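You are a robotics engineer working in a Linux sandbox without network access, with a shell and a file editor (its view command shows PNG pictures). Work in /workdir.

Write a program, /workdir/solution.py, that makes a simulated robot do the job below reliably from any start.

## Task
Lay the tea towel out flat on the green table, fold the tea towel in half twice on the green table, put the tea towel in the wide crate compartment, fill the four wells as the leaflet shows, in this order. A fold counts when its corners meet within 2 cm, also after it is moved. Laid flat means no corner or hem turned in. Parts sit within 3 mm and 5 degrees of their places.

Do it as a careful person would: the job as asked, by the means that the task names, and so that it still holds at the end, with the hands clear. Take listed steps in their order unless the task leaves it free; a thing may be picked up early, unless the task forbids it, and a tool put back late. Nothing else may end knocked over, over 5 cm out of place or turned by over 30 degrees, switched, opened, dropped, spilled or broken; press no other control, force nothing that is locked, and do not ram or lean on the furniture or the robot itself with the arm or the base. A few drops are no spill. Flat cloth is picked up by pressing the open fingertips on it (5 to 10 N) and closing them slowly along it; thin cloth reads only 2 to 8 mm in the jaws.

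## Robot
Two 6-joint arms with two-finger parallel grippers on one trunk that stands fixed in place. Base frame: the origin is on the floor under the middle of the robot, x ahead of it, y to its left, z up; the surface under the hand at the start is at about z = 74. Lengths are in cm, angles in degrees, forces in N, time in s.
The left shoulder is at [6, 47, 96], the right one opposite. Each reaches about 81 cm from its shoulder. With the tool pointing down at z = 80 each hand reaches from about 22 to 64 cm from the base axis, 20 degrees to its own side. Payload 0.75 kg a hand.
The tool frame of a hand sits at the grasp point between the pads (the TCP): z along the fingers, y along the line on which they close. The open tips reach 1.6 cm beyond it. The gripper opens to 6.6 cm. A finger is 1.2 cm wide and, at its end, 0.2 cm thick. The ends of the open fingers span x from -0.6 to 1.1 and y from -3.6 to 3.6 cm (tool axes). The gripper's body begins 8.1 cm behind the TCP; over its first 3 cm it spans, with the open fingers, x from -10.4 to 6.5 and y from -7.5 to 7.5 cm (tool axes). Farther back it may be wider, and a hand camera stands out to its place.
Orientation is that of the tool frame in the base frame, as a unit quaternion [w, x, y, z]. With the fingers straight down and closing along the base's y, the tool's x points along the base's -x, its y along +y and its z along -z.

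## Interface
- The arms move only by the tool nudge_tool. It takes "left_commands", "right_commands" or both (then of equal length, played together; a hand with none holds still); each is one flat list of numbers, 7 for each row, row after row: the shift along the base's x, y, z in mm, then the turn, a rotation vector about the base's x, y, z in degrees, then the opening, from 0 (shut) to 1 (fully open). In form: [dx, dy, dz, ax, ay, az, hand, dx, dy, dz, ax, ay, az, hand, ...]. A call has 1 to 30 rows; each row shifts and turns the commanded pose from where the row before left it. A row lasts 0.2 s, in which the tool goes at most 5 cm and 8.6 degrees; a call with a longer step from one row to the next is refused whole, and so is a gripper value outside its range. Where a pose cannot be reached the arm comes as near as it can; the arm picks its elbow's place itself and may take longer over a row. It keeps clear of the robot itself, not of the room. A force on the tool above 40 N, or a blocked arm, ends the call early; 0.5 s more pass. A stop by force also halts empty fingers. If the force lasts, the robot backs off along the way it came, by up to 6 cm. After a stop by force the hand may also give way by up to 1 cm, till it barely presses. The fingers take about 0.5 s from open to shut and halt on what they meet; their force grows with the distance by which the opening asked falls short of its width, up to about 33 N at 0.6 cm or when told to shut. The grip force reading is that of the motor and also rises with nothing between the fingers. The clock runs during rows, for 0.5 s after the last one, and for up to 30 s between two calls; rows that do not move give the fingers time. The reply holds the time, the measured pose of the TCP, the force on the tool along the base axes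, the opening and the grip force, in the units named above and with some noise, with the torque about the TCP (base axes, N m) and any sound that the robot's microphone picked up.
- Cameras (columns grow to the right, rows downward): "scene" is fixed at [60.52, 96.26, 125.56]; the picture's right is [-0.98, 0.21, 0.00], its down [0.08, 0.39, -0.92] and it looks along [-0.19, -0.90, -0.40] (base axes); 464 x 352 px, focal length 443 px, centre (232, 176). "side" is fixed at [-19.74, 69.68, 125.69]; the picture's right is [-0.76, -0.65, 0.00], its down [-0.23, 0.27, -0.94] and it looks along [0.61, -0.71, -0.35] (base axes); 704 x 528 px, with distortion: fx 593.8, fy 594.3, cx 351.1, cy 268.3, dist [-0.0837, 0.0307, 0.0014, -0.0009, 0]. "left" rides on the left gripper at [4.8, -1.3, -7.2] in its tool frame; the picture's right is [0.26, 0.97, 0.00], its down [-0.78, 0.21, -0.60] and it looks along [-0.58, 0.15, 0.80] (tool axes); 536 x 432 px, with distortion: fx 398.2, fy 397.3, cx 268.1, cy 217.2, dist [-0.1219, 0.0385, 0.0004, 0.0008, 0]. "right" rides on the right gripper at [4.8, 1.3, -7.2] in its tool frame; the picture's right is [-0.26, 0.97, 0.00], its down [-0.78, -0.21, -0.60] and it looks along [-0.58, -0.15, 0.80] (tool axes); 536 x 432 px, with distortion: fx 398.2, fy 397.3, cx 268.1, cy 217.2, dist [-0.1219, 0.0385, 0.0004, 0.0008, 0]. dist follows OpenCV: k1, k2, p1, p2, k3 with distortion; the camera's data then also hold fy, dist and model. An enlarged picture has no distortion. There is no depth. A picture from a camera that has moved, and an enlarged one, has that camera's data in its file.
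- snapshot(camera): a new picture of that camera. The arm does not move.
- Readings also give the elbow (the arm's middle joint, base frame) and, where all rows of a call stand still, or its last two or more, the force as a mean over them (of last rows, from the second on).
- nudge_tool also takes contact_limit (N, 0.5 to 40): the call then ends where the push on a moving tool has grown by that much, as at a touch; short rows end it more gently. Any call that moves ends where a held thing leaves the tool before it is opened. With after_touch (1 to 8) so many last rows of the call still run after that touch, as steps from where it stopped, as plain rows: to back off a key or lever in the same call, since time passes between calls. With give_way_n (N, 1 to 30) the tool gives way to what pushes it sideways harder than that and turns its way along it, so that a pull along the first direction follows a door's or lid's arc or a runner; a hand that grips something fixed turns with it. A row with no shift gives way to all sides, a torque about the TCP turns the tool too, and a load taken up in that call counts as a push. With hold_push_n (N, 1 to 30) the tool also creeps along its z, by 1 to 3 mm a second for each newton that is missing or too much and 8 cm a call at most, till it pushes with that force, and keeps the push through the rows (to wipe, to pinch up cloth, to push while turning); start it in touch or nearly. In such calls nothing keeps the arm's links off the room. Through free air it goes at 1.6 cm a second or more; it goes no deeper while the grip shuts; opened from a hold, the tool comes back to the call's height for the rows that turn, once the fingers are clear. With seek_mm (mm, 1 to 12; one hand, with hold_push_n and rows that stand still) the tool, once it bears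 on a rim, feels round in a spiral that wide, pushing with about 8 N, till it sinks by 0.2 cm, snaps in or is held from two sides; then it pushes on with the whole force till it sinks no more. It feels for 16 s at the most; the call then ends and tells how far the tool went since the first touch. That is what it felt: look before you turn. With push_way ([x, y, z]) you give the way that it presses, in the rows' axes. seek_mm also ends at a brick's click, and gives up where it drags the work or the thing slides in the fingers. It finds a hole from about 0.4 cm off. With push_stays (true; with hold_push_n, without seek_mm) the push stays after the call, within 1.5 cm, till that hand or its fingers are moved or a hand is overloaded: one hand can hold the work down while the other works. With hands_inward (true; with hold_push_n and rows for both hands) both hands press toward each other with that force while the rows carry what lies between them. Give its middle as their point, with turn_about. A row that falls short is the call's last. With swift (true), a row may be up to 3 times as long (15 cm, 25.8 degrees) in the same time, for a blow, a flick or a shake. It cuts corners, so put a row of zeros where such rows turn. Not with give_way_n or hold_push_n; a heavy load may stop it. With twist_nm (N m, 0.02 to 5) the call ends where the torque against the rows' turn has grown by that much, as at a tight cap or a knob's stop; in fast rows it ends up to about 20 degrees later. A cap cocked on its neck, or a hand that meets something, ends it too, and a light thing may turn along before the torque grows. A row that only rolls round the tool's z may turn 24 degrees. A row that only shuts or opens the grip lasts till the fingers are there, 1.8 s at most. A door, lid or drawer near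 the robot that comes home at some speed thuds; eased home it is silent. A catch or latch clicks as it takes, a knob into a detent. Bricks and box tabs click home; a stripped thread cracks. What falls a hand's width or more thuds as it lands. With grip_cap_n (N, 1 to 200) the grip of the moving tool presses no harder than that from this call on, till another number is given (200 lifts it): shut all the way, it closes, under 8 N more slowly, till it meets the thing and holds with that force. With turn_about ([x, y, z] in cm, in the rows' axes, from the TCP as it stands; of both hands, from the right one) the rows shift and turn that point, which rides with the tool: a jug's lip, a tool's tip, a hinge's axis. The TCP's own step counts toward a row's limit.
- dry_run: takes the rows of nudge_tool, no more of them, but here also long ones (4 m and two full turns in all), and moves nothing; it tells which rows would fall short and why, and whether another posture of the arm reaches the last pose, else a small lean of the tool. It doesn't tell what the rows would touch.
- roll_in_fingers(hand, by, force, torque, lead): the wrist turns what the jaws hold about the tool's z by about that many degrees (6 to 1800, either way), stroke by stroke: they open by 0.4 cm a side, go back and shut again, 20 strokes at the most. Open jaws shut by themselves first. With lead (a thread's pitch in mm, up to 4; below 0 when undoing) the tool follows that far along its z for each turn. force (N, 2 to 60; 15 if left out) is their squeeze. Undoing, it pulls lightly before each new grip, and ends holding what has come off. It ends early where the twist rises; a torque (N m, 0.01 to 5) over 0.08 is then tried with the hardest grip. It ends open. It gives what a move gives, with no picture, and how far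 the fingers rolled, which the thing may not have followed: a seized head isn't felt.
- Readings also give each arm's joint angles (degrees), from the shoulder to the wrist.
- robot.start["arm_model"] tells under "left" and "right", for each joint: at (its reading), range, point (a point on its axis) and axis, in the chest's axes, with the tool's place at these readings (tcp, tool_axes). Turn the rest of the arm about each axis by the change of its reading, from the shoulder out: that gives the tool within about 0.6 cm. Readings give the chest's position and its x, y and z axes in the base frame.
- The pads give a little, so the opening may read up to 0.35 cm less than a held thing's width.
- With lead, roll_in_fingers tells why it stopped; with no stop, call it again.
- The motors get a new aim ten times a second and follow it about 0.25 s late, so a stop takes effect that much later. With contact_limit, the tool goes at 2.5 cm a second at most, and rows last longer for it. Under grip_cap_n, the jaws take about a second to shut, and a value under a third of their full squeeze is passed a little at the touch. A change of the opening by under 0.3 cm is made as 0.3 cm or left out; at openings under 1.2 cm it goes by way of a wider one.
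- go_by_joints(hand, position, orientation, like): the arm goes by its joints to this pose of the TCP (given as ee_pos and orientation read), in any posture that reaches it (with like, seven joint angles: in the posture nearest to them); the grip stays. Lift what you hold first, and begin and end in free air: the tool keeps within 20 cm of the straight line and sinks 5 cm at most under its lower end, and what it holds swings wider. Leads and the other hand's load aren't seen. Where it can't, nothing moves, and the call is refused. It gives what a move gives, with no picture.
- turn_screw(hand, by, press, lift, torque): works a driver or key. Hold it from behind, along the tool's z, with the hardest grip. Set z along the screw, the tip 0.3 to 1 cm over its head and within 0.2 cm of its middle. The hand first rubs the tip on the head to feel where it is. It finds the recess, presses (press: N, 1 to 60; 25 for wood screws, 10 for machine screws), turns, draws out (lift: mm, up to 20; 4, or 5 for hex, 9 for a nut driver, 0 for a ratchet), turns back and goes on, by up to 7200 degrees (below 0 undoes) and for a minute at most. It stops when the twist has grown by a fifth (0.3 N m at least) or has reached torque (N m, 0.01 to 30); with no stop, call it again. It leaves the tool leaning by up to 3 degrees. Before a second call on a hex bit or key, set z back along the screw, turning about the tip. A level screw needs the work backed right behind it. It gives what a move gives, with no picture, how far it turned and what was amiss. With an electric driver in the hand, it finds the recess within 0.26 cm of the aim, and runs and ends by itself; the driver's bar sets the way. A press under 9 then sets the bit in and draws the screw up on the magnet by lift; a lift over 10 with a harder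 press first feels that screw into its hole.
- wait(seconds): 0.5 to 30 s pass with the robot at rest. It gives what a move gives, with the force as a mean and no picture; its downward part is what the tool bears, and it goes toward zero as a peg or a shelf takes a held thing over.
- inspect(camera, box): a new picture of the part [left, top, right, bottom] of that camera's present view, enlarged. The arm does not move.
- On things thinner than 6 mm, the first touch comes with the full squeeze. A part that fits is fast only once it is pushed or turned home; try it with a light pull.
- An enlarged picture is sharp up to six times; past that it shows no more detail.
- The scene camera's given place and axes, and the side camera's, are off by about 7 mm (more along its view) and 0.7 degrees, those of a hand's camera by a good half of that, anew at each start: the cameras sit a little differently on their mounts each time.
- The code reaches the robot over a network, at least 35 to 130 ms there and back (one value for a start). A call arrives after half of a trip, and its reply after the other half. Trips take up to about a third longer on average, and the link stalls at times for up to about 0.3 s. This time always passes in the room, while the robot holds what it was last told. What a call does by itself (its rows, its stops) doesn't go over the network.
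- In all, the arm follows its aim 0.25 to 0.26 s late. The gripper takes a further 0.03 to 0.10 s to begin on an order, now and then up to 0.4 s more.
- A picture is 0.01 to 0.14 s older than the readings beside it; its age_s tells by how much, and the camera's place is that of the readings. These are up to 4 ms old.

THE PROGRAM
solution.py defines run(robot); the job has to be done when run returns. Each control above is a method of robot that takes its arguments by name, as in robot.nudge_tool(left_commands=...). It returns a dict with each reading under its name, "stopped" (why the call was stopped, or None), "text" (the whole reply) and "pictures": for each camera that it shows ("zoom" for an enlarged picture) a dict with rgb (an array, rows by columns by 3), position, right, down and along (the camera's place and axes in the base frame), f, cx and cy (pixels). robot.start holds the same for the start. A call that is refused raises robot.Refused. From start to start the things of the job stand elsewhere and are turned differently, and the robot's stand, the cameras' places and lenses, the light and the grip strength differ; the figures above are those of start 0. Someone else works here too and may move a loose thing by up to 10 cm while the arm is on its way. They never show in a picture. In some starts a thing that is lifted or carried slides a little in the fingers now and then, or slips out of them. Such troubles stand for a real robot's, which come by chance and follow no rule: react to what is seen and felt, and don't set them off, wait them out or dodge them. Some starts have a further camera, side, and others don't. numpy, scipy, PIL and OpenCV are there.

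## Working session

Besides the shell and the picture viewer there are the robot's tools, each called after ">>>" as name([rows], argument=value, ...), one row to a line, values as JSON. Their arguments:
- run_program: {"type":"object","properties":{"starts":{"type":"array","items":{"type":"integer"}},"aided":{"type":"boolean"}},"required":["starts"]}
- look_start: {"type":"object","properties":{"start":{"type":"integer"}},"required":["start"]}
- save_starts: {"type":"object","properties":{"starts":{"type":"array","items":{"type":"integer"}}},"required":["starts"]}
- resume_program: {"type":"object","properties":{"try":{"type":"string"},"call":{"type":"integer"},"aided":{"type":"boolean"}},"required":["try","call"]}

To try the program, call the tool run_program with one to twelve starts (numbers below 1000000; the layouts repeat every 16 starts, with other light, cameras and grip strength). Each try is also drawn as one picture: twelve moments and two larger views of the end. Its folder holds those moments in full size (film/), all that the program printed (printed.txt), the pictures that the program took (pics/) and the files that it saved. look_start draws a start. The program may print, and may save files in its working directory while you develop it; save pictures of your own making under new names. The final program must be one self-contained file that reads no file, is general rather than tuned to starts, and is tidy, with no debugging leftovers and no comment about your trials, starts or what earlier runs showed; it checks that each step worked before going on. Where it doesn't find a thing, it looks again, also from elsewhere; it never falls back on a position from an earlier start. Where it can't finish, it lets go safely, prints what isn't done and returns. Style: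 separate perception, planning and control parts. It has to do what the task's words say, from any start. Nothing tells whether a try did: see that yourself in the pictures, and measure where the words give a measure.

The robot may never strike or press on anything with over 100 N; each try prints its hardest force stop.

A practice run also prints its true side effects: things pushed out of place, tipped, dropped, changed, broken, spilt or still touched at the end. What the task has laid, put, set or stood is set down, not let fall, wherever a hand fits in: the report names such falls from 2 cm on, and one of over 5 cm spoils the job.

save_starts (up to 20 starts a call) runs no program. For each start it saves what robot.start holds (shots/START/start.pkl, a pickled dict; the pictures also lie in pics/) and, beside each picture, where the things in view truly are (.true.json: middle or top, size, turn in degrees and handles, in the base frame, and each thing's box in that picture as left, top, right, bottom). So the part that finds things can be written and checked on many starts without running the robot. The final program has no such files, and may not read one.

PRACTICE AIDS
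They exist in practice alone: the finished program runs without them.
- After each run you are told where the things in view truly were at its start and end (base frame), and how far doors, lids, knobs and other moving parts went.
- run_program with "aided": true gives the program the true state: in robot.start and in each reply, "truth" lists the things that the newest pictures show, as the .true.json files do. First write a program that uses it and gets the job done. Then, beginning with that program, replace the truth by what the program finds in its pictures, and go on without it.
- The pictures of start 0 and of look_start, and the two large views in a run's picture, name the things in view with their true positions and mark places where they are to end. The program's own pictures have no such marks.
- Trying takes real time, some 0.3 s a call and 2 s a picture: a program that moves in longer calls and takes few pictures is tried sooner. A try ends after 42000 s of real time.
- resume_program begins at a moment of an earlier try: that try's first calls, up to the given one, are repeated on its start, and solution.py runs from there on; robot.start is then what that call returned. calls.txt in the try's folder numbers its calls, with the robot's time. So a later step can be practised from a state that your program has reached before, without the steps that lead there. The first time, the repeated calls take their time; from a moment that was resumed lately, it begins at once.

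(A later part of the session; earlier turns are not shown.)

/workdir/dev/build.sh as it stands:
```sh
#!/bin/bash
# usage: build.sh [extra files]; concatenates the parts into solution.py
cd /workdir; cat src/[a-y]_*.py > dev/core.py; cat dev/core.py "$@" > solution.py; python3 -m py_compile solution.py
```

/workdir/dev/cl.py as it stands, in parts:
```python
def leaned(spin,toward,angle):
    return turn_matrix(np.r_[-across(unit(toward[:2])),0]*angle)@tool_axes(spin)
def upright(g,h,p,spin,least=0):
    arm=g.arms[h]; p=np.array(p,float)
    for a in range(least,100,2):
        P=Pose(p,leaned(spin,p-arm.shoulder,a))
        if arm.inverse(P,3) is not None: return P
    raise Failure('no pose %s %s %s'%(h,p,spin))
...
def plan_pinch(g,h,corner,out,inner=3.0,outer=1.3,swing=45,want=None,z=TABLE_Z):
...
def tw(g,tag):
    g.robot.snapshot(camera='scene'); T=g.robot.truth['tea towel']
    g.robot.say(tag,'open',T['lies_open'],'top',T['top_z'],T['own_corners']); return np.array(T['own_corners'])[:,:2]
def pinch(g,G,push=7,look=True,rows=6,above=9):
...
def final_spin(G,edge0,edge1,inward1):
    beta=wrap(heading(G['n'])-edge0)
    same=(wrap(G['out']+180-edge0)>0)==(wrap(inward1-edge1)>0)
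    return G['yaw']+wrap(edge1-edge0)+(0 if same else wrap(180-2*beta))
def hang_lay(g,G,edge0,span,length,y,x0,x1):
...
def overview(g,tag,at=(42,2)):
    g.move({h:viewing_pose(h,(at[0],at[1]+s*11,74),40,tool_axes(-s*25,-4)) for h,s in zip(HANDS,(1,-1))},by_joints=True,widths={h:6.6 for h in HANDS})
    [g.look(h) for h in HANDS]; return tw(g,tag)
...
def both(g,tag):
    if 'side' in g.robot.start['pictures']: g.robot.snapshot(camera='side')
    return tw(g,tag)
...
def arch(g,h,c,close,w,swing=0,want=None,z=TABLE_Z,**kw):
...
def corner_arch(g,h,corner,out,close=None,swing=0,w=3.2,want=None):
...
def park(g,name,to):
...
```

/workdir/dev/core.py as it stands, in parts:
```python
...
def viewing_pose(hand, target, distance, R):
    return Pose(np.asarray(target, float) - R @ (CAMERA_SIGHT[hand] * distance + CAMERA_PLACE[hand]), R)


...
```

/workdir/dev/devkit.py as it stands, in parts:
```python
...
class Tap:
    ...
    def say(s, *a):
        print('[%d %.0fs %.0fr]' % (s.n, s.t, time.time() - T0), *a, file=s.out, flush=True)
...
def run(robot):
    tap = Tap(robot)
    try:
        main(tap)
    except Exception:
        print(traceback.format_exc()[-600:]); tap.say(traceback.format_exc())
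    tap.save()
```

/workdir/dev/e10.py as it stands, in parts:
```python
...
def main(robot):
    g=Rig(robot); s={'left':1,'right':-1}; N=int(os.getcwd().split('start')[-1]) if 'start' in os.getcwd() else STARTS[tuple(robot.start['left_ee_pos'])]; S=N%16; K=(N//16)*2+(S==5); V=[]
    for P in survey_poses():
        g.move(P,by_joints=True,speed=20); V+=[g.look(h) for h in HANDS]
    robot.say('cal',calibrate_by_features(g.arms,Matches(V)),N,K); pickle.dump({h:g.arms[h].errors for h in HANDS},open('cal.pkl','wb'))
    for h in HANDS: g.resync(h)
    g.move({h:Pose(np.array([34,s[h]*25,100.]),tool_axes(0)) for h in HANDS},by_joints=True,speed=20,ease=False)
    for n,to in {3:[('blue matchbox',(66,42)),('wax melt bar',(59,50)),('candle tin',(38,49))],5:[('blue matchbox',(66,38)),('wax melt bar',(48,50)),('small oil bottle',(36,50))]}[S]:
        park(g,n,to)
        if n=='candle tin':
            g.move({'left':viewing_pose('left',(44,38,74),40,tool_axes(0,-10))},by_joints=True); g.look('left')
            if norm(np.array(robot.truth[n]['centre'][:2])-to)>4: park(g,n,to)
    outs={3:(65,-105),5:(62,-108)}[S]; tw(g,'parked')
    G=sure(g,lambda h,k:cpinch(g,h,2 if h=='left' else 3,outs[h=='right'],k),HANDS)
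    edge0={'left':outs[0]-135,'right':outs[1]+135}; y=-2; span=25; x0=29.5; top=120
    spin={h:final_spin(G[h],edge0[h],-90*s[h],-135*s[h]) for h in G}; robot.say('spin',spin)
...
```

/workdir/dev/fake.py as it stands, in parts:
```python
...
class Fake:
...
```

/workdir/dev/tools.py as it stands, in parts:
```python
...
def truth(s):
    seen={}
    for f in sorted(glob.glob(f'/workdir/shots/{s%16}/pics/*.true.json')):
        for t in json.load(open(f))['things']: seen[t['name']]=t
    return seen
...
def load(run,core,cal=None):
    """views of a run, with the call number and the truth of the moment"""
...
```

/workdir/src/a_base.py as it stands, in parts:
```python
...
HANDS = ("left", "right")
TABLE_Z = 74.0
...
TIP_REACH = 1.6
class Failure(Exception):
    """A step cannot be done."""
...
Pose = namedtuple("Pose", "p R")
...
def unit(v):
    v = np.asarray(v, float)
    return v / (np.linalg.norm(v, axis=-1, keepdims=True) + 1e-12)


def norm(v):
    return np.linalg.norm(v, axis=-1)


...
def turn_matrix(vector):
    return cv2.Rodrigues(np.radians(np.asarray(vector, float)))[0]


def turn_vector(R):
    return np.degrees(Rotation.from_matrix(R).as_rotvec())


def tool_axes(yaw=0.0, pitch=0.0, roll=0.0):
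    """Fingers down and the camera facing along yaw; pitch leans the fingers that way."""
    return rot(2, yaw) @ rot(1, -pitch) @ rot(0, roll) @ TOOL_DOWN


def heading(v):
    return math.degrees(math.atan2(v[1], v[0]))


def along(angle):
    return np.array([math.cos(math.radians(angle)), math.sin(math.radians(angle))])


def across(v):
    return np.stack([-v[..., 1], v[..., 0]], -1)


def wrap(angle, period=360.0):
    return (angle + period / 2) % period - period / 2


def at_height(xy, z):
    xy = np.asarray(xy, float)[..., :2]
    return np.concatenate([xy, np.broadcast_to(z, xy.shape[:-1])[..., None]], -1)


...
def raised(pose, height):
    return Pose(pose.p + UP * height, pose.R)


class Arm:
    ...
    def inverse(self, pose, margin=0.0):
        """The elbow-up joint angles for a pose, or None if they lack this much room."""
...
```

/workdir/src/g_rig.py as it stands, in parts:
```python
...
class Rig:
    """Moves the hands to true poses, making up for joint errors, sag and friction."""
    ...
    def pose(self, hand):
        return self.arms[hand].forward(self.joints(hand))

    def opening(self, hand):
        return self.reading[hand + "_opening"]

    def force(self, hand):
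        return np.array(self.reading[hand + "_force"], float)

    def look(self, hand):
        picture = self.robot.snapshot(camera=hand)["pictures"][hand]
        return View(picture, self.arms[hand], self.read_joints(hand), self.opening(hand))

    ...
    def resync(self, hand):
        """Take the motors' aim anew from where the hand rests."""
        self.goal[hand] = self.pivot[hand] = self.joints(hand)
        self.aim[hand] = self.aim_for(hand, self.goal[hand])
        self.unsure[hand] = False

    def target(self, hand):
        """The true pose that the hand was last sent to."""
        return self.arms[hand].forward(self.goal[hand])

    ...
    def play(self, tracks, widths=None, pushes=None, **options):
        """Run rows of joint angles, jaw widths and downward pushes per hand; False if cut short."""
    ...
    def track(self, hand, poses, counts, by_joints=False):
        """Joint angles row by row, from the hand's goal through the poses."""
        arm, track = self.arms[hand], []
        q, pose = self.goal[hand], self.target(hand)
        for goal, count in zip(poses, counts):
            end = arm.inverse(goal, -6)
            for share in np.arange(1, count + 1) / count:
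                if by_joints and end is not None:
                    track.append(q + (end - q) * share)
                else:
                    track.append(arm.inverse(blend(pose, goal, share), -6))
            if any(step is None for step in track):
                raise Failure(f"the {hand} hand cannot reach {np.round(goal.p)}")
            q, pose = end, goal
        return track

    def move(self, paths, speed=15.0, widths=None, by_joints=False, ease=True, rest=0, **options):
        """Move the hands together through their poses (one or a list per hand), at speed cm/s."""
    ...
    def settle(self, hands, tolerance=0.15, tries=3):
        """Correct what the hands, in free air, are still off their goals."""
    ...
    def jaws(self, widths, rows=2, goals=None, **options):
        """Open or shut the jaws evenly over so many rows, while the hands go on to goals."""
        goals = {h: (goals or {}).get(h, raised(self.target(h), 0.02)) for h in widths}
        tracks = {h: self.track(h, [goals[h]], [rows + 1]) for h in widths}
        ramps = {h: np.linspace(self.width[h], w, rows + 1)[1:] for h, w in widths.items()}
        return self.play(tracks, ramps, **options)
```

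```bash
cd /workdir && cat > dev/cl2.py <<'E'
SG={'left':1,'right':-1}
def pinch_pose(k,width,z=TABLE_Z):
    s=k.get('step',0)/max(width+.2,1.5); R=turn_matrix(np.r_[across(k['n']),0]*math.degrees(math.asin(s)))@tool_axes(k['yaw'],k['pitch'])
    c=k['spot']-k['n']*k.get('plow',0)*(k['w']-width)/2
    return Pose(at_height(c,z+(width/2+.1)*s+.6*abs(R[2,0]))-R@[.25,0,TIP_REACH],R)
def press(g,poses,push):
    """from just above onto the poses; returns how much higher each hand came to rest"""
    g.play({h:g.track(h,[P,P],[3,3]) for h,P in poses.items()},None,{h:[0,0,0,push/2,push] for h in poses})
    dz={h:float(np.clip(g.pose(h).p[2]-P.p[2],-.5,.8)) for h,P in poses.items()}; return dz
def pinch(g,G,push=7,look=False,rows=6,above=7):
    for h,k in G.items(): k.setdefault('spot',(k['P'].p+k['P'].R@[.25,0,TIP_REACH])[:2])
    z=TABLE_Z+.2
    g.move({h:upright(g,h,pinch_pose(k,k['w']).p+[0,0,above],k['yaw'],k.get('least',0)) for h,k in G.items()},by_joints=True,widths={h:G[h]['w'] for h in G},ease=False,speed=20)
    g.move({h:pinch_pose(k,k['w'],z+1.2) for h,k in G.items()},speed=10); g.settle(G,.2,2)
    dz=press(g,{h:pinch_pose(k,k['w'],z) for h,k in G.items()},push); rep(g,G,'touch')
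    ws={h:list(np.linspace(k['w'],0,rows+1))+[0,0] for h,k in G.items()}
    tracks={h:g.track(h,[pinch_pose(k,max(.4,a),z+dz[h]) for a in [k['w']]+ws[h][:-1]],[1]*len(ws[h])) for h,k in G.items()}
    g.play(tracks,ws,{h:[push] for h in G}); rep(g,G,'shut')
    g.move({h:pinch_pose(dict(k,step=0),.4,z+2.8) for h,k in G.items()},speed=7,ease=False)
    if look: [g.look(h) for h in G]
def rep(g,hands,tag):
    for h in hands:
        a,b=g.pose(h),g.target(h); g.robot.say(tag,h[0],a.p,'err',a.p-b.p,turn_vector(a.R@b.R.T).round(1),'F',g.force(h),'op',g.opening(h))
def sure(g,make,hands,look=False):
    G={}; todo=list(hands)
    for k in range(4):
        now={h:make(h,k) for h in todo}; pinch(g,now,look=look); G.update(now)
        g.robot.say('TRY',k,{h:(g.opening(h),round(now[h]['w'],1),now[h]['pitch']) for h in now})
        todo=[h for h in todo if g.opening(h)<.08]
        if not todo: return G
        [g.look(h) for h in todo]; tw(g,'retry')
    raise Failure('no grip')
def corners(g): return np.array(g.robot.truth['tea towel']['own_corners'])[:,:2]
def cpinch(g,h,i,out,k):
    c=corners(g)[i]
    if k!=2: return plan_pinch(g,h,c,out,inner=3.4+.4*k,outer=1.4)
    return corner_arch(g,h,c,out,w=5.4)
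def edge(g,h,e,out,inner,w,want=None,**kw):
    G=arch(g,h,e-along(out)*(inner-w/2),out,w,0,want); G.update(inner=inner,**kw); return G
def slide(g,moves,push=4):
    def at(h,xy,dz,R=None):
        if R is None:
            az=heading(xy-g.arms[h].shoulder[:2]); R=upright(g,h,at_height(xy+along(az),80),az).R
        return Pose(at_height(xy,TABLE_Z+.4+dz+.6*abs(R[2,0]))-R@[.25,0,TIP_REACH],R)
    Rs={h:at(h,max(m,key=lambda p:norm(p-g.arms[h].shoulder[:2])),0).R for h,m in moves.items()}
    g.move({h:at(h,m[0],5,Rs[h]) for h,m in moves.items()},by_joints=True,widths={h:0 for h in moves},speed=20,ease=False)
    g.move({h:at(h,m[0],1.2,Rs[h]) for h,m in moves.items()},speed=10); g.settle(moves,.25,1)
    dz=press(g,{h:at(h,m[0],0,Rs[h]) for h,m in moves.items()},push); rep(g,moves,'stouch')
    first={h:g.pose(h).p[:2] for h in moves}; extra={h:unit(m[1]-m[0])*.3 for h,m in moves.items()}
    for k in range(2):
        g.play({h:g.track(h,[at(h,m[1]+extra[h],dz[h],Rs[h])]*2,[2 if k else 5,1]) for h,m in moves.items()},None,{h:[push] for h in moves})
        left={h:m[1]-m[0]-(g.pose(h).p[:2]-first[h]) for h,m in moves.items()}; g.robot.say('slid',left)
        if max(map(norm,left.values()))<.25: break
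        for h in moves: extra[h]=extra[h]+left[h]
    for h in moves: g.resync(h)
    g.move({h:raised(g.target(h),5) for h in moves},speed=10,ease=False)
def pair_at(g,G,c,z,angle,half,spin,lean=0):
    return {h:upright(g,h,at_height(c+along(angle)*half*SG[h],z),spin[h],int(G[h].get('least',0)*lean)) for h in G}
def go(g,poses,**kw): g.move({h:[p[h] for p in poses] for h in poses[0]},by_joints=True,**kw)
def pair_now(g):
    now={h:g.target(h).p for h in HANDS}; d=now['left']-now['right']; return (now['left']+now['right'])/2,heading(d),norm(d[:2])/2
def hoist(g,G,top,start,half,spin=None,pair=90):
    mid,a0,h0=pair_now(g); turn=wrap(pair-a0); spin=spin or {h:G[h]['yaw']+turn for h in G}; half=half or h0+.2
    at=lambda c,z,t:pair_at(g,G,c,z,a0+turn*t,h0+(half-h0)*t,{h:G[h]['yaw']+(spin[h]-G[h]['yaw'])*t for h in G},1-t)
    return at,mid
def centre_fold(g,G,length,y,sense):
    start=np.array([41-sense*13.,y]); top=75.6+length; at,mid=hoist(g,G,top,start,None); way=np.array([sense,0.]); travel=min(26,length+8)
    go(g,[at(mid[:2],mid[2]+(top+2.5-mid[2])*t,0) for t in(.5,1)]+[at(mid[:2]+(start-mid[:2])*t,top+3,t) for t in np.linspace(0,1,7)[1:]],speed=12,rest=3); both(g,'hung')
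    go(g,[at(start+way*x,z,1) for x,z in((0,top+1),(4,top-2),(travel*.55,top-length*.5),(travel-2.5,78),(travel,76.6))],speed=10); rep(g,G,'laid'); tw(g,'laid')
    end=start+way*travel; wipe(g,{h:way for h in G}); return end
def wipe(g,ways,w=3,far=3):
    g.jaws({h:w for h in ways},3)
    def on(h,d,z):
        T=g.target(h); p=T.p+np.r_[ways[h]*d,z]; p[0]=max(p[0],26); P=Pose(p,T.R)
        return P if g.arms[h].inverse(P,-3) is not None else upright(g,h,p,heading(-T.R[:,0]))
    g.move({h:[on(h,far,.3),on(h,far,3),on(h,0,8)] for h in ways},speed=10,by_joints=True,ease=False)
def flatten(g,S):
    s=SG; robot=g.robot; outs={3:(65,-105),5:(62,-108)}[S]; tw(g,'parked')
    G=sure(g,lambda h,k:cpinch(g,h,2 if h=='left' else 3,outs[h=='right'],k),HANDS)
    edge0={'left':outs[0]-135,'right':outs[1]+135}; y=-2; span=25; x0=29.5; top=120
    spin={h:final_spin(G[h],edge0[h],-90*s[h],-135*s[h]) for h in G}
    mid,a0,half=pair_now(g); half=min(half,span/2); path={h:[] for h in G}
    for t in np.linspace(0,1,11)[1:]:
        c=at_height(mid[:2]+(np.array([x0,y])-mid[:2])*t**2,mid[2]+(top-mid[2])*min(1,t*1.3))
        for h in G: path[h].append(upright(g,h,c+np.r_[along(a0+wrap(90-a0)*t)*(half+(span/2-half)*t)*s[h],0],G[h]['yaw']+(spin[h]-G[h]['yaw'])*t))
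    g.move(path,speed=18,rest=3,by_joints=True); tw(g,'hang')
    g.move({h:[upright(g,h,[x0+24*t,y+s[h]*span/2,top-21*t],spin[h]) for t in np.linspace(0,1,6)[1:]] for h in G},speed=14,by_joints=True)
    g.jaws({'right':6.6})
    g.move({'right':[raised(upright(g,'right',[52,-26,101],spin['right']),0),viewing_pose('right',(30,4,74),34,tool_axes(70,12))]},by_joints=True,speed=20); g.look('right'); C=tw(g,'let go')
    e=heading(C[0]-C[1]); R=sure(g,lambda h,k:cpinch(g,h,1,e+225,k),['right'])['right']
    G2={'left':dict(G['left'],yaw=spin['left'],n=along(heading(G['left']['n'])+spin['left']-G['left']['yaw']),out=45),'right':R}
    if G2['left']['n']@along(45)<0: G2['left']['n']=-G2['left']['n']
    hang_lay(g,G2,{'left':180,'right':e+90},40,29.5,7.5,63,28.8); C=overview(g,'lay2',(42,7.5))
    if max(abs(norm(C-np.roll(C,1,0))-[45,30.3,45,30.3]))>1.6:
        e=heading(C[2]-C[1]); G=sure(g,lambda h,k:cpinch(g,h,2 if h=='left' else 1,e+45 if h=='left' else e+135,k),HANDS)
        hang_lay(g,G,{'left':e+180,'right':e},41,29.5,7.5,63,28.8); C=overview(g,'lay3',(42,7.5))
def start_up(robot):
    g=Rig(robot); N=int(os.getcwd().split('start')[-1]); S=N%16
    for h in HANDS: g.arms[h].errors=np.array(CAL[N][h]); g.resync(h)
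    g.move({h:Pose(np.array([34,SG[h]*25,100.]),tool_axes(0)) for h in HANDS},by_joints=True,speed=20,ease=False)
    for n,to in {3:[('blue matchbox',(66,42)),('wax melt bar',(59,50)),('candle tin',(38,49))],5:[('blue matchbox',(66,38)),('wax melt bar',(48,50)),('small oil bottle',(36,50))]}[S]:
        park(g,n,to)
        if n=='candle tin':
            g.move({'left':viewing_pose('left',(44,38,74),40,tool_axes(0,-10))},by_joints=True); g.look('left')
            if norm(np.array(robot.truth[n]['centre'][:2])-to)>4: park(g,n,to)
    return g,S,(N//16)*2+(S==5)
def close_looks(g,c,dist=28):
    g.move({'left':viewing_pose('left',(c[0],c[1]+2,74),dist,tool_axes(-50,10)),'right':Pose(np.array([36,-28,100.]),tool_axes(0))},by_joints=True,widths={h:6.6 for h in HANDS},speed=20); g.look('left')
    g.move({'left':Pose(np.array([36,28,100.]),tool_axes(0)),'right':viewing_pose('right',(c[0],c[1]-2,74),dist,tool_axes(50,10))},by_joints=True,speed=20); g.look('right')
E
cat > dev/e11.py <<'E'
VARIANTS=[('P',1,'T1'),('Q',-1,'T1'),('P',-1,'T2'),('Q',1,'T2'),('P',1,'T3'),('Q',-1,'T3'),('Q',-1,'T1'),('P',1,'T1'),('Q',1,'T2'),('P',-1,'T2'),('Q',1,'T3'),('P',-1,'T3')]
def fold1(g,sense,short=1.0,y=5.):
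    robot=g.robot
    def make(h,k):
        C=corners(g); near,far=(C[1]+C[2])/2,(C[0]+C[3])/2; u=unit(far-near); v=unit(C[2]+C[3]-C[0]-C[1])
        return arch(g,h,(far-u*(2.5+.4*k) if h=='left' else near+u*(2.5+.4*k))+v*sense*short,heading(v),5.4,0,0)
    G=sure(g,make,HANDS); tw(g,'gripped'); robot.say('GRIP1 CALL',robot.n)
    centre_fold(g,G,19.8,y,sense); top,low=((3,2),(0,1)) if sense>0 else ((0,1),(3,2))
    for k in range(4):
        C=overview(g,'fold1',(41-sense*5,y)) if k in(0,1) else tw(g,'fold1'); gap=[C[b]-C[t] for t,b in zip(top,low)]; robot.say('GAP1',*gap)
        if max(map(norm,gap))<.5 or k==3: break
        v=unit(C[top[0]]-C[top[1]]); u=-across(v)*sense
        slide(g,{h:(C[t]+u*2-v*2*SG[h],C[b]+u*2-v*2*SG[h]) for h,t,b in zip(HANDS,top,low) if norm(C[t]-C[b])>.35})
    robot.say('FOLD1 CALL',robot.n)
def frame1(g,sense):
    C=corners(g); L,R=(C[0]+C[3])/2,(C[1]+C[2])/2; v=unit(L-R); return L,R,v,-across(v)*sense
def fold2P(g,sense):
    def make(h,k):
        L,R,v,u=frame1(g,sense); m=(L+R)/2
        if (h=='right')==(sense>0): return edge(g,h,m,heading(-u),3+.3*k,4.8,-90,step=.2,plow=1)
        return arch(g,h,m+u*(22.2-2),heading(v),5.4,0,0,least=20 if sense<0 else 0)
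    G=sure(g,make,HANDS,True); tw(g,'gripped2'); g.robot.say('GRIP2 CALL',g.robot.n)
    end=centre_fold(g,G,13,-1,-1); return end+[5,0],np.array([-1.,0])
def fold2Q(g,sense):
    def make(h,k):
        L,R,v,u=frame1(g,sense); opened=(h=='left')==(sense>0); c=R if opened else R+u*22.2; o=-u if opened else u
        G=plan_pinch(g,h,c,heading(unit(o-v)),inner=3.4+.3*k,outer=1.4,swing=0); G.update(step=.2,plow=1); return G
    G=sure(g,make,HANDS,True); tw(g,'gripped2'); g.robot.say('GRIP2 CALL',g.robot.n)
    inset=3.4/2**.5; top=75.6+30.3-inset; y=-1; start=np.array([26.5,y]); at,mid=hoist(g,G,top,start,11.2-inset+.3); X=np.array([1.,0]); start[0]=28
    go(g,[at(mid[:2]+(np.array([38,y])-mid[:2])*t,mid[2]+(top+2.5-mid[2])*t,0) for t in(.5,1)]+[at(np.array([38,y])+(start-[38,y])*t,top+3,t) for t in np.linspace(0,1,7)[1:]],speed=14,rest=3); both(g,'hung')
    go(g,[at(start+X*x,z,1) for x,z in((0,top+1),(4,top-2),(17,top-14),(29,79),(32.5,77))],speed=12); rep(g,G,'flat'); C=tw(g,'flipped'); [g.look(h) for h in G]
    hem=(C[0]+C[3])/2; o=hem+[inset,-11.2*sense] ; o=hem+np.array([inset,11.2*(-1 if sense>0 else 1)*(1 if hem[1]>y and sense>0 or hem[1]<y and sense<0 else -1)]); g.robot.say('aim',o,'open loop',start[0]+32.5-(30.3-inset)+inset)
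    far=start[0]+32.5; go(g,[at(np.array([far+(o[0]-far)*t,y+(o[1]-y)*t]),77+9*math.sin(math.pi*t)**.8,1) for t in(.1,.25,.4,.6,.8)]+[at(o+X*.5,79,1)],speed=10); [g.look(h) for h in G]
    go(g,[at(o,76.7,1)],speed=5); rep(g,G,'laid'); tw(g,'laid')
    g.jaws({h:4 for h in G},4,{h:Pose(g.target(h).p+np.r_[unit(np.array([-1.,SG[h]]))*1.8,0],g.target(h).R) for h in G}); g.move({h:raised(g.target(h),7) for h in G},speed=10,ease=False)
    return o+[5,0],np.array([1.,0])
def transfer(g,kind,c,crease,open_right):
    h='right'; robot=g.robot; box=np.array([42,-30.5]); inner=3.5
    def make(h,k):
        C=corners(g); m=C.mean(0); yr=m[1] if open_right else m[1]-22.3
        if kind=='T3': return edge(g,h,np.array([m[0]+crease[0]*15.2,yr+11.2]),heading(crease),inner+.3*k,5.6,90*crease[0],step=.4,plow=1)
        return edge(g,h,np.array([m[0]+crease[0]*7.3,yr]),-90,inner+.3*k,5.6,0,step=.4,plow=1)
    G=sure(g,make,[h],True); C=tw(g,'gripped3'); robot.say('GRIP3 CALL',robot.n); k=G[h]; p=g.target(h).p; y0=k['yaw']; n=np.r_[k['n'],0]*np.sign(k['n']@(crease if kind=='T3' else [0,-1]))
    L=(15 if kind=='T3' else 22.5)-inner; H=76.1+L; way=np.array([0,-1.]) if kind=='T3' else np.array([1.,0]); half=10.2 if kind=='T3' else 13.3; turn=wrap(heading(way)-heading(n))
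    a=box-way*(half+2); b=box+way*(half-inner-1); U=lambda xy,z,t:upright(g,h,at_height(xy,z),y0+turn*t)
    lean=lambda xy,z,d:Pose(at_height(xy,z),leaned(y0+turn,way,d))
    q=p[:2]-n[:2]*L*.4
    g.move({h:[U(p[:2]-n[:2]*2,p[2]+6,0),U(q,H+2,0),U(q,H+6,.1),U((q+a)/2,H+6,.5),U(a,H+6,1)]},speed=10,by_joints=True,rest=3); both(g,'hang3'); g.look(h)
    g.move({h:[lean(a,H+2.5,0),lean(a+(b-a)*.25,H-1,0),lean(a+(b-a)*.7,84,5),lean(b-way*.5,79,10),lean(b,77.2,10)]},speed=8,by_joints=True); both(g,'held3'); g.look(h)
    g.jaws({h:2.6},3,{h:lean(b+way*.8,77.8,10)}); g.move({h:[lean(b+way*1.5,80,10),lean(b,88,5)]},speed=8); C=tw(g,'MOVED'); robot.say('GAP3',C-C.mean(0))
    g.move({h:viewing_pose(h,(*box,74),34,tool_axes(20,-5))},by_joints=True,widths={h:6.6}); g.look(h); both(g,'end')
def main(robot):
    g,S,K=start_up(robot); how,sense,kind=VARIANTS[K]; robot.say('variant',how,sense,kind)
    flatten(g,S); robot.say('FLAT CALL',robot.n); fold1(g,sense)
    c,crease=(fold2P if how=='P' else fold2Q)(g,sense); C=tw(g,'FOLD2'); robot.say('GAP2',C-C.mean(0))
    close_looks(g,c); robot.say('FOLD2 CALL',robot.n)
    transfer(g,kind,c,crease,(how=='P')==(sense>0))
E
python3 - <<'E'
import pickle,numpy as np
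CAL={n:{h:[round(float(x),3) for x in e] for h,e in pickle.load(open(f'/workdir/runs/012_start{n}/cal.pkl','rb')).items()} for n in (3,5,19,21,35,37,51,53,67,69,83,85)}
open('/workdir/dev/cals2.py','w').write('\nCAL='+repr(CAL)+'\n')
E
cat > dev/t9.py <<'E'
from fake import *
import os
for n in(3,5,19,21,35,37,83,85):
    os.makedirs(f'/tmp/start{n}',exist_ok=True); os.chdir(f'/tmp/start{n}')
    f=Fake(n%16); sol.np.set_printoptions(precision=2)
    K=(n//16)*2+(n%16==5); how,sense,kind=sol.VARIANTS[K]; x=41+sense*13-sense*20; op=(how=='P')==(sense>0)
    def tw(g,tag):
        T=g.robot.truth['tea towel']; C={'let go':[(36,-17),(28,12),(53,10),(53,0)],'lay2':[(58,-15),(27.7,-15),(27.7,30),(58,30)],'fold1':[(x,20),(x,-10),(x+1,-9),(x+1,21)],'flipped':[(33,10*sense-1)]*4,'FOLD2':[(45 if how=='P' else 33,-12 if op else 10)]*4}.get(tag)
        if C: g.robot.truth['tea towel']=dict(T,own_corners=[list(c)+[74] for c in C])
        return np.array(g.robot.truth['tea towel']['own_corners'],float)[:,:2]
    sol.tw=tw; sol.run(f); print(n,how,sense,kind,f.t)
E
python3 - <<'E'
p='/workdir/src/g_rig.py'; s=open(p).read()
s=s.replace('''            if any(step is None for step in track):''','''            if any(step is None for step in track) or (by_joints and abs(end - q).max() > 200):''')
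open(p,'w').write(s)
E
dev/build.sh dev/devkit.py dev/cals2.py dev/cl.py dev/cl2.py dev/e11.py && cd dev && python3 t9.py 2>&1 | cut -c1-200 | uniq | tail -60
```

```text
3 P 1 T1 225.60000000000008
5 Q -1 T1 215.80000000000004
limit left [ 45.22  70.15  29.29   3.58  83.27 -48.13]
19 P -1 T2 221.4000000000001
21 Q 1 T2 215.60000000000005
35 P 1 T3 224.0000000000001
limit right [ 44.16  70.35  25.98  12.28  77.   -45.19]
limit right [ 44.16  70.74  25.97  12.3   76.64 -45.27]
limit right [ 44.16  71.    26.22  12.08  76.72 -45.27]
limit right [ 44.16  71.25  26.48  11.95  76.79 -45.27]
87, in sure
    now={h:make(h,k) for h in todo}; pinch(g,now,look=look); G.update(now)
                                     ~~~~~^^^^^^^^^^^^^^^^^
  File "/workdir/solution.py", line 677, in pinch
    tracks={h:g.track(h,[pinch_pose(k,max(.4,a),z+dz[h]) for a in [k['w']]+ws[h][:-1]],[1]*len(ws[h])) for h,k in G.items()}
              ~~~~~~~^^^^^^^^^^^^^^^^^^^^^^^^^^^^^^^^^^^^^^^^^^^^^^^^^^^^^^^^^^^^^^^^^^^^^^^^^^^^^^^^^
  File "/workdir/solution.py", line 457, in track
    raise Failure(f"the {hand} hand cannot reach {np.round(goal.p)}")
sol.Failure: the right hand cannot reach [46. -1. 76.]

37 Q -1 T3 191.20000000000005
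87, in sure
    now={h:make(h,k) for h in todo}; pinch(g,now,look=look); G.update(now)
                                     ~~~~~^^^^^^^^^^^^^^^^^
  File "/workdir/solution.py", line 677, in pinch
    tracks={h:g.track(h,[pinch_pose(k,max(.4,a),z+dz[h]) for a in [k['w']]+ws[h][:-1]],[1]*len(ws[h])) for h,k in G.items()}
              ~~~~~~~^^^^^^^^^^^^^^^^^^^^^^^^^^^^^^^^^^^^^^^^^^^^^^^^^^^^^^^^^^^^^^^^^^^^^^^^^^^^^^^^^
  File "/workdir/solution.py", line 457, in track
    raise Failure(f"the {hand} hand cannot reach {np.round(goal.p)}")
sol.Failure: the right hand cannot reach [46. -1. 76.]

83 Q 1 T3 205.00000000000006
85 P -1 T3 206.00000000000014
```

```bash
cd /workdir && python3 - <<'E'
p='dev/e11.py'; s=open(p).read()
a=s.index(" ; o=hem+np.array([inset,11.2*(-1"); b=s.index("; g.robot.say('aim'")
s=s[:a]+s[b:]
s=s.replace("def fold2P(g,sense):","def fold2P(g,sense,y):").replace("centre_fold(g,G,13,-1,-1)","centre_fold(g,G,13,y,-1)").replace("def fold2Q(g,sense):","def fold2Q(g,sense,y):").replace(" y=-1; start"," start").replace("fold2Q)(g,sense)","fold2Q)(g,sense,-3.5 if kind=='T3' else -1)")
open(p,'w').write(s)
p='dev/cl2.py'; s=open(p).read()
s=s.replace('''    G=arch(g,h,e-along(out)*(inner-w/2),out,w,0,want); G.update(inner=inner,**kw); return G''','''    G=arch(g,h,e-along(out)*(inner-w/2),out,w,0,want); G.update(inner=inner,spot=G['at'],**kw); return fit(g,h,G)
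def fit(g,h,G):
    G.setdefault('spot',(G['P'].p+G['P'].R@[.25,0,TIP_REACH])[:2])
    for pitch in sorted(range(-45,46,3),key=abs):
        k=dict(G,pitch=pitch)
        if all(g.arms[h].inverse(pinch_pose(k,w,TABLE_Z+z),1.5) is not None for w,z in((k['w'],0),(k['w'],1.5),(1,0),(.4,0))): return k
    G.update(step=0); return G''')
open(p,'w').write(s)
p='dev/e11.py'; s=open(p).read()
s=s.replace("G.update(step=.2,plow=1); return G","G.update(step=.2,plow=1); return fit(g,h,G)")
open(p,'w').write(s)
E
sed -i "s/(45 if how=='P' else 33,-12 if op else 10)/(45 if how=='P' else 33,(-12 if op else 10)-2.5*(kind=='T3'))/" dev/t9.py
dev/build.sh dev/devkit.py dev/cals2.py dev/cl.py dev/cl2.py dev/e11.py && cd dev && python3 t9.py 2>&1 | cut -c1-200 | uniq | tail -40; grep -n "TRY" /tmp/start{3,5,19,21,37,83}/dev.txt | cut -c1-140 | grep -v "4.8, 0), 'right': (0.2, 4.8, 0)" | tail -24
```

```text
  g.move({h:pinch_pose(dict(k,step=0),.4,z+2.8) for h,k in G.items()},speed=7,ease=False)
    ~~~~~~^^^^^^^^^^^^^^^^^^^^^^^^^^^^^^^^^^^^^^^^^^^^^^^^^^^^^^^^^^^^^^^^^^^^^^^^^^^^^^^^^
  File "/workdir/solution.py", line 466, in move
    fine = {h: np.array([self.goal[h]] + self.track(h, poses, counts, by_joints)) for h, poses in paths.items()}
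                                         ~~~~~~~~~~^^^^^^^^^^^^^^^^^^^^^^^^^^^^^
  File "/workdir/solution.py", line 457, in track
    raise Failure(f"the {hand} hand cannot reach {np.round(goal.p)}")
sol.Failure: the right hand cannot reach [37.  5. 79.]

3 P 1 T1 173.80000000000007
5 Q -1 T1 215.80000000000004
19 P -1 T2 221.4000000000001
21 Q 1 T2 215.60000000000005
  g.move({h:pinch_pose(dict(k,step=0),.4,z+2.8) for h,k in G.items()},speed=7,ease=False)
    ~~~~~~^^^^^^^^^^^^^^^^^^^^^^^^^^^^^^^^^^^^^^^^^^^^^^^^^^^^^^^^^^^^^^^^^^^^^^^^^^^^^^^^^
  File "/workdir/solution.py", line 466, in move
    fine = {h: np.array([self.goal[h]] + self.track(h, poses, counts, by_joints)) for h, poses in paths.items()}
                                         ~~~~~~~~~~^^^^^^^^^^^^^^^^^^^^^^^^^^^^^
  File "/workdir/solution.py", line 457, in track
    raise Failure(f"the {hand} hand cannot reach {np.round(goal.p)}")
sol.Failure: the right hand cannot reach [37.  5. 79.]

35 P 1 T3 173.80000000000007
37 Q -1 T3 210.40000000000006
83 Q 1 T3 224.20000000000007
85 P -1 T3 206.00000000000014
/tmp/start5/dev.txt:15:[34 69s 1r] TRY 0 {'right': (0.2, 4.8, 12)}
/tmp/start5/dev.txt:26:[47 97s 1r] TRY 0 {'left': (0.2, 5.4, 21), 'right': (0.2, 5.4, 0)}
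/tmp/start5/dev.txt:51:[86 158s 2r] TRY 0 {'left': (0.2, 4.8, 3), 'right': (0.2, 4.8, 0)}
/tmp/start5/dev.txt:65:[108 195s 2r] TRY 0 {'right': (0.2, 5.6, 0)}
/tmp/start19/dev.txt:14:[32 61s 2r] TRY 0 {'left': (0.2, 4.8, 3), 'right': (0.2, 4.8, 0)}
/tmp/start19/dev.txt:17:[42 83s 2r] TRY 0 {'right': (0.2, 4.8, 12)}
/tmp/start19/dev.txt:28:[55 111s 3r] TRY 0 {'left': (0.2, 5.4, 21), 'right': (0.2, 5.4, 0)}
/tmp/start19/dev.txt:53:[94 172s 3r] TRY 0 {'left': (0.2, 4.8, 3), 'right': (0.2, 5.4, 20)}
/tmp/start19/dev.txt:64:[109 201s 3r] TRY 0 {'right': (0.2, 5.6, 0)}
/tmp/start21/dev.txt:12:[24 47s 3r] TRY 0 {'left': (0.2, 4.8, 6), 'right': (0.2, 4.2, 12)}
/tmp/start21/dev.txt:15:[34 69s 3r] TRY 0 {'right': (0.2, 4.8, 12)}
/tmp/start21/dev.txt:26:[47 97s 4r] TRY 0 {'left': (0.2, 5.4, 15), 'right': (0.2, 5.4, 12)}
/tmp/start21/dev.txt:51:[86 158s 4r] TRY 0 {'left': (0.2, 4.8, 12), 'right': (0.2, 4.8, 12)}
/tmp/start21/dev.txt:65:[108 195s 4r] TRY 0 {'right': (0.2, 5.6, 0)}
/tmp/start37/dev.txt:12:[24 47s 6r] TRY 0 {'left': (0.2, 4.8, 6), 'right': (0.2, 4.2, 12)}
/tmp/start37/dev.txt:15:[34 69s 6r] TRY 0 {'right': (0.2, 4.8, 12)}
/tmp/start37/dev.txt:26:[47 97s 6r] TRY 0 {'left': (0.2, 5.4, 21), 'right': (0.2, 5.4, 0)}
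/tmp/start37/dev.txt:51:[86 158s 7r] TRY 0 {'left': (0.2, 4.8, 3), 'right': (0.2, 4.8, 0)}
/tmp/start37/dev.txt:65:[107 194s 7r] TRY 0 {'right': (0.2, 5.6, 15)}
/tmp/start83/dev.txt:14:[32 61s 7r] TRY 0 {'left': (0.2, 4.8, 3), 'right': (0.2, 4.8, 0)}
/tmp/start83/dev.txt:17:[42 83s 7r] TRY 0 {'right': (0.2, 4.8, 12)}
/tmp/start83/dev.txt:28:[55 111s 7r] TRY 0 {'left': (0.2, 5.4, 15), 'right': (0.2, 5.4, 12)}
/tmp/start83/dev.txt:53:[94 172s 8r] TRY 0 {'left': (0.2, 4.8, 12), 'right': (0.2, 4.8, 12)}
/tmp/start83/dev.txt:67:[115 208s 8r] TRY 0 {'right': (0.2, 5.6, 15)}
```

```bash
cd /workdir && sed -i "s/fold1(g,sense)\$/fold1(g,sense,y=2. if how=='P' and sense>0 else 5.)/" dev/e11.py && sed -i "s/'fold1':\[(x,20),(x,-10),(x+1,-9),(x+1,21)\]/'fold1':[(x,20-d),(x,-10-d),(x+1,-9-d),(x+1,21-d)]/; s/op=(how=='P')==(sense>0)/op=(how=='P')==(sense>0); d=3*(how=='P' and sense>0)/" dev/t9.py && dev/build.sh dev/devkit.py dev/cals2.py dev/cl.py dev/cl2.py dev/e11.py && cd dev && python3 t9.py 2>&1 | cut -c1-200 | uniq | tail -20
```

```text
3 P 1 T1 226.0000000000001
5 Q -1 T1 215.80000000000004
19 P -1 T2 221.4000000000001
21 Q 1 T2 215.60000000000005
35 P 1 T3 224.40000000000015
37 Q -1 T3 210.40000000000006
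83 Q 1 T3 224.20000000000007
85 P -1 T3 206.00000000000014
```

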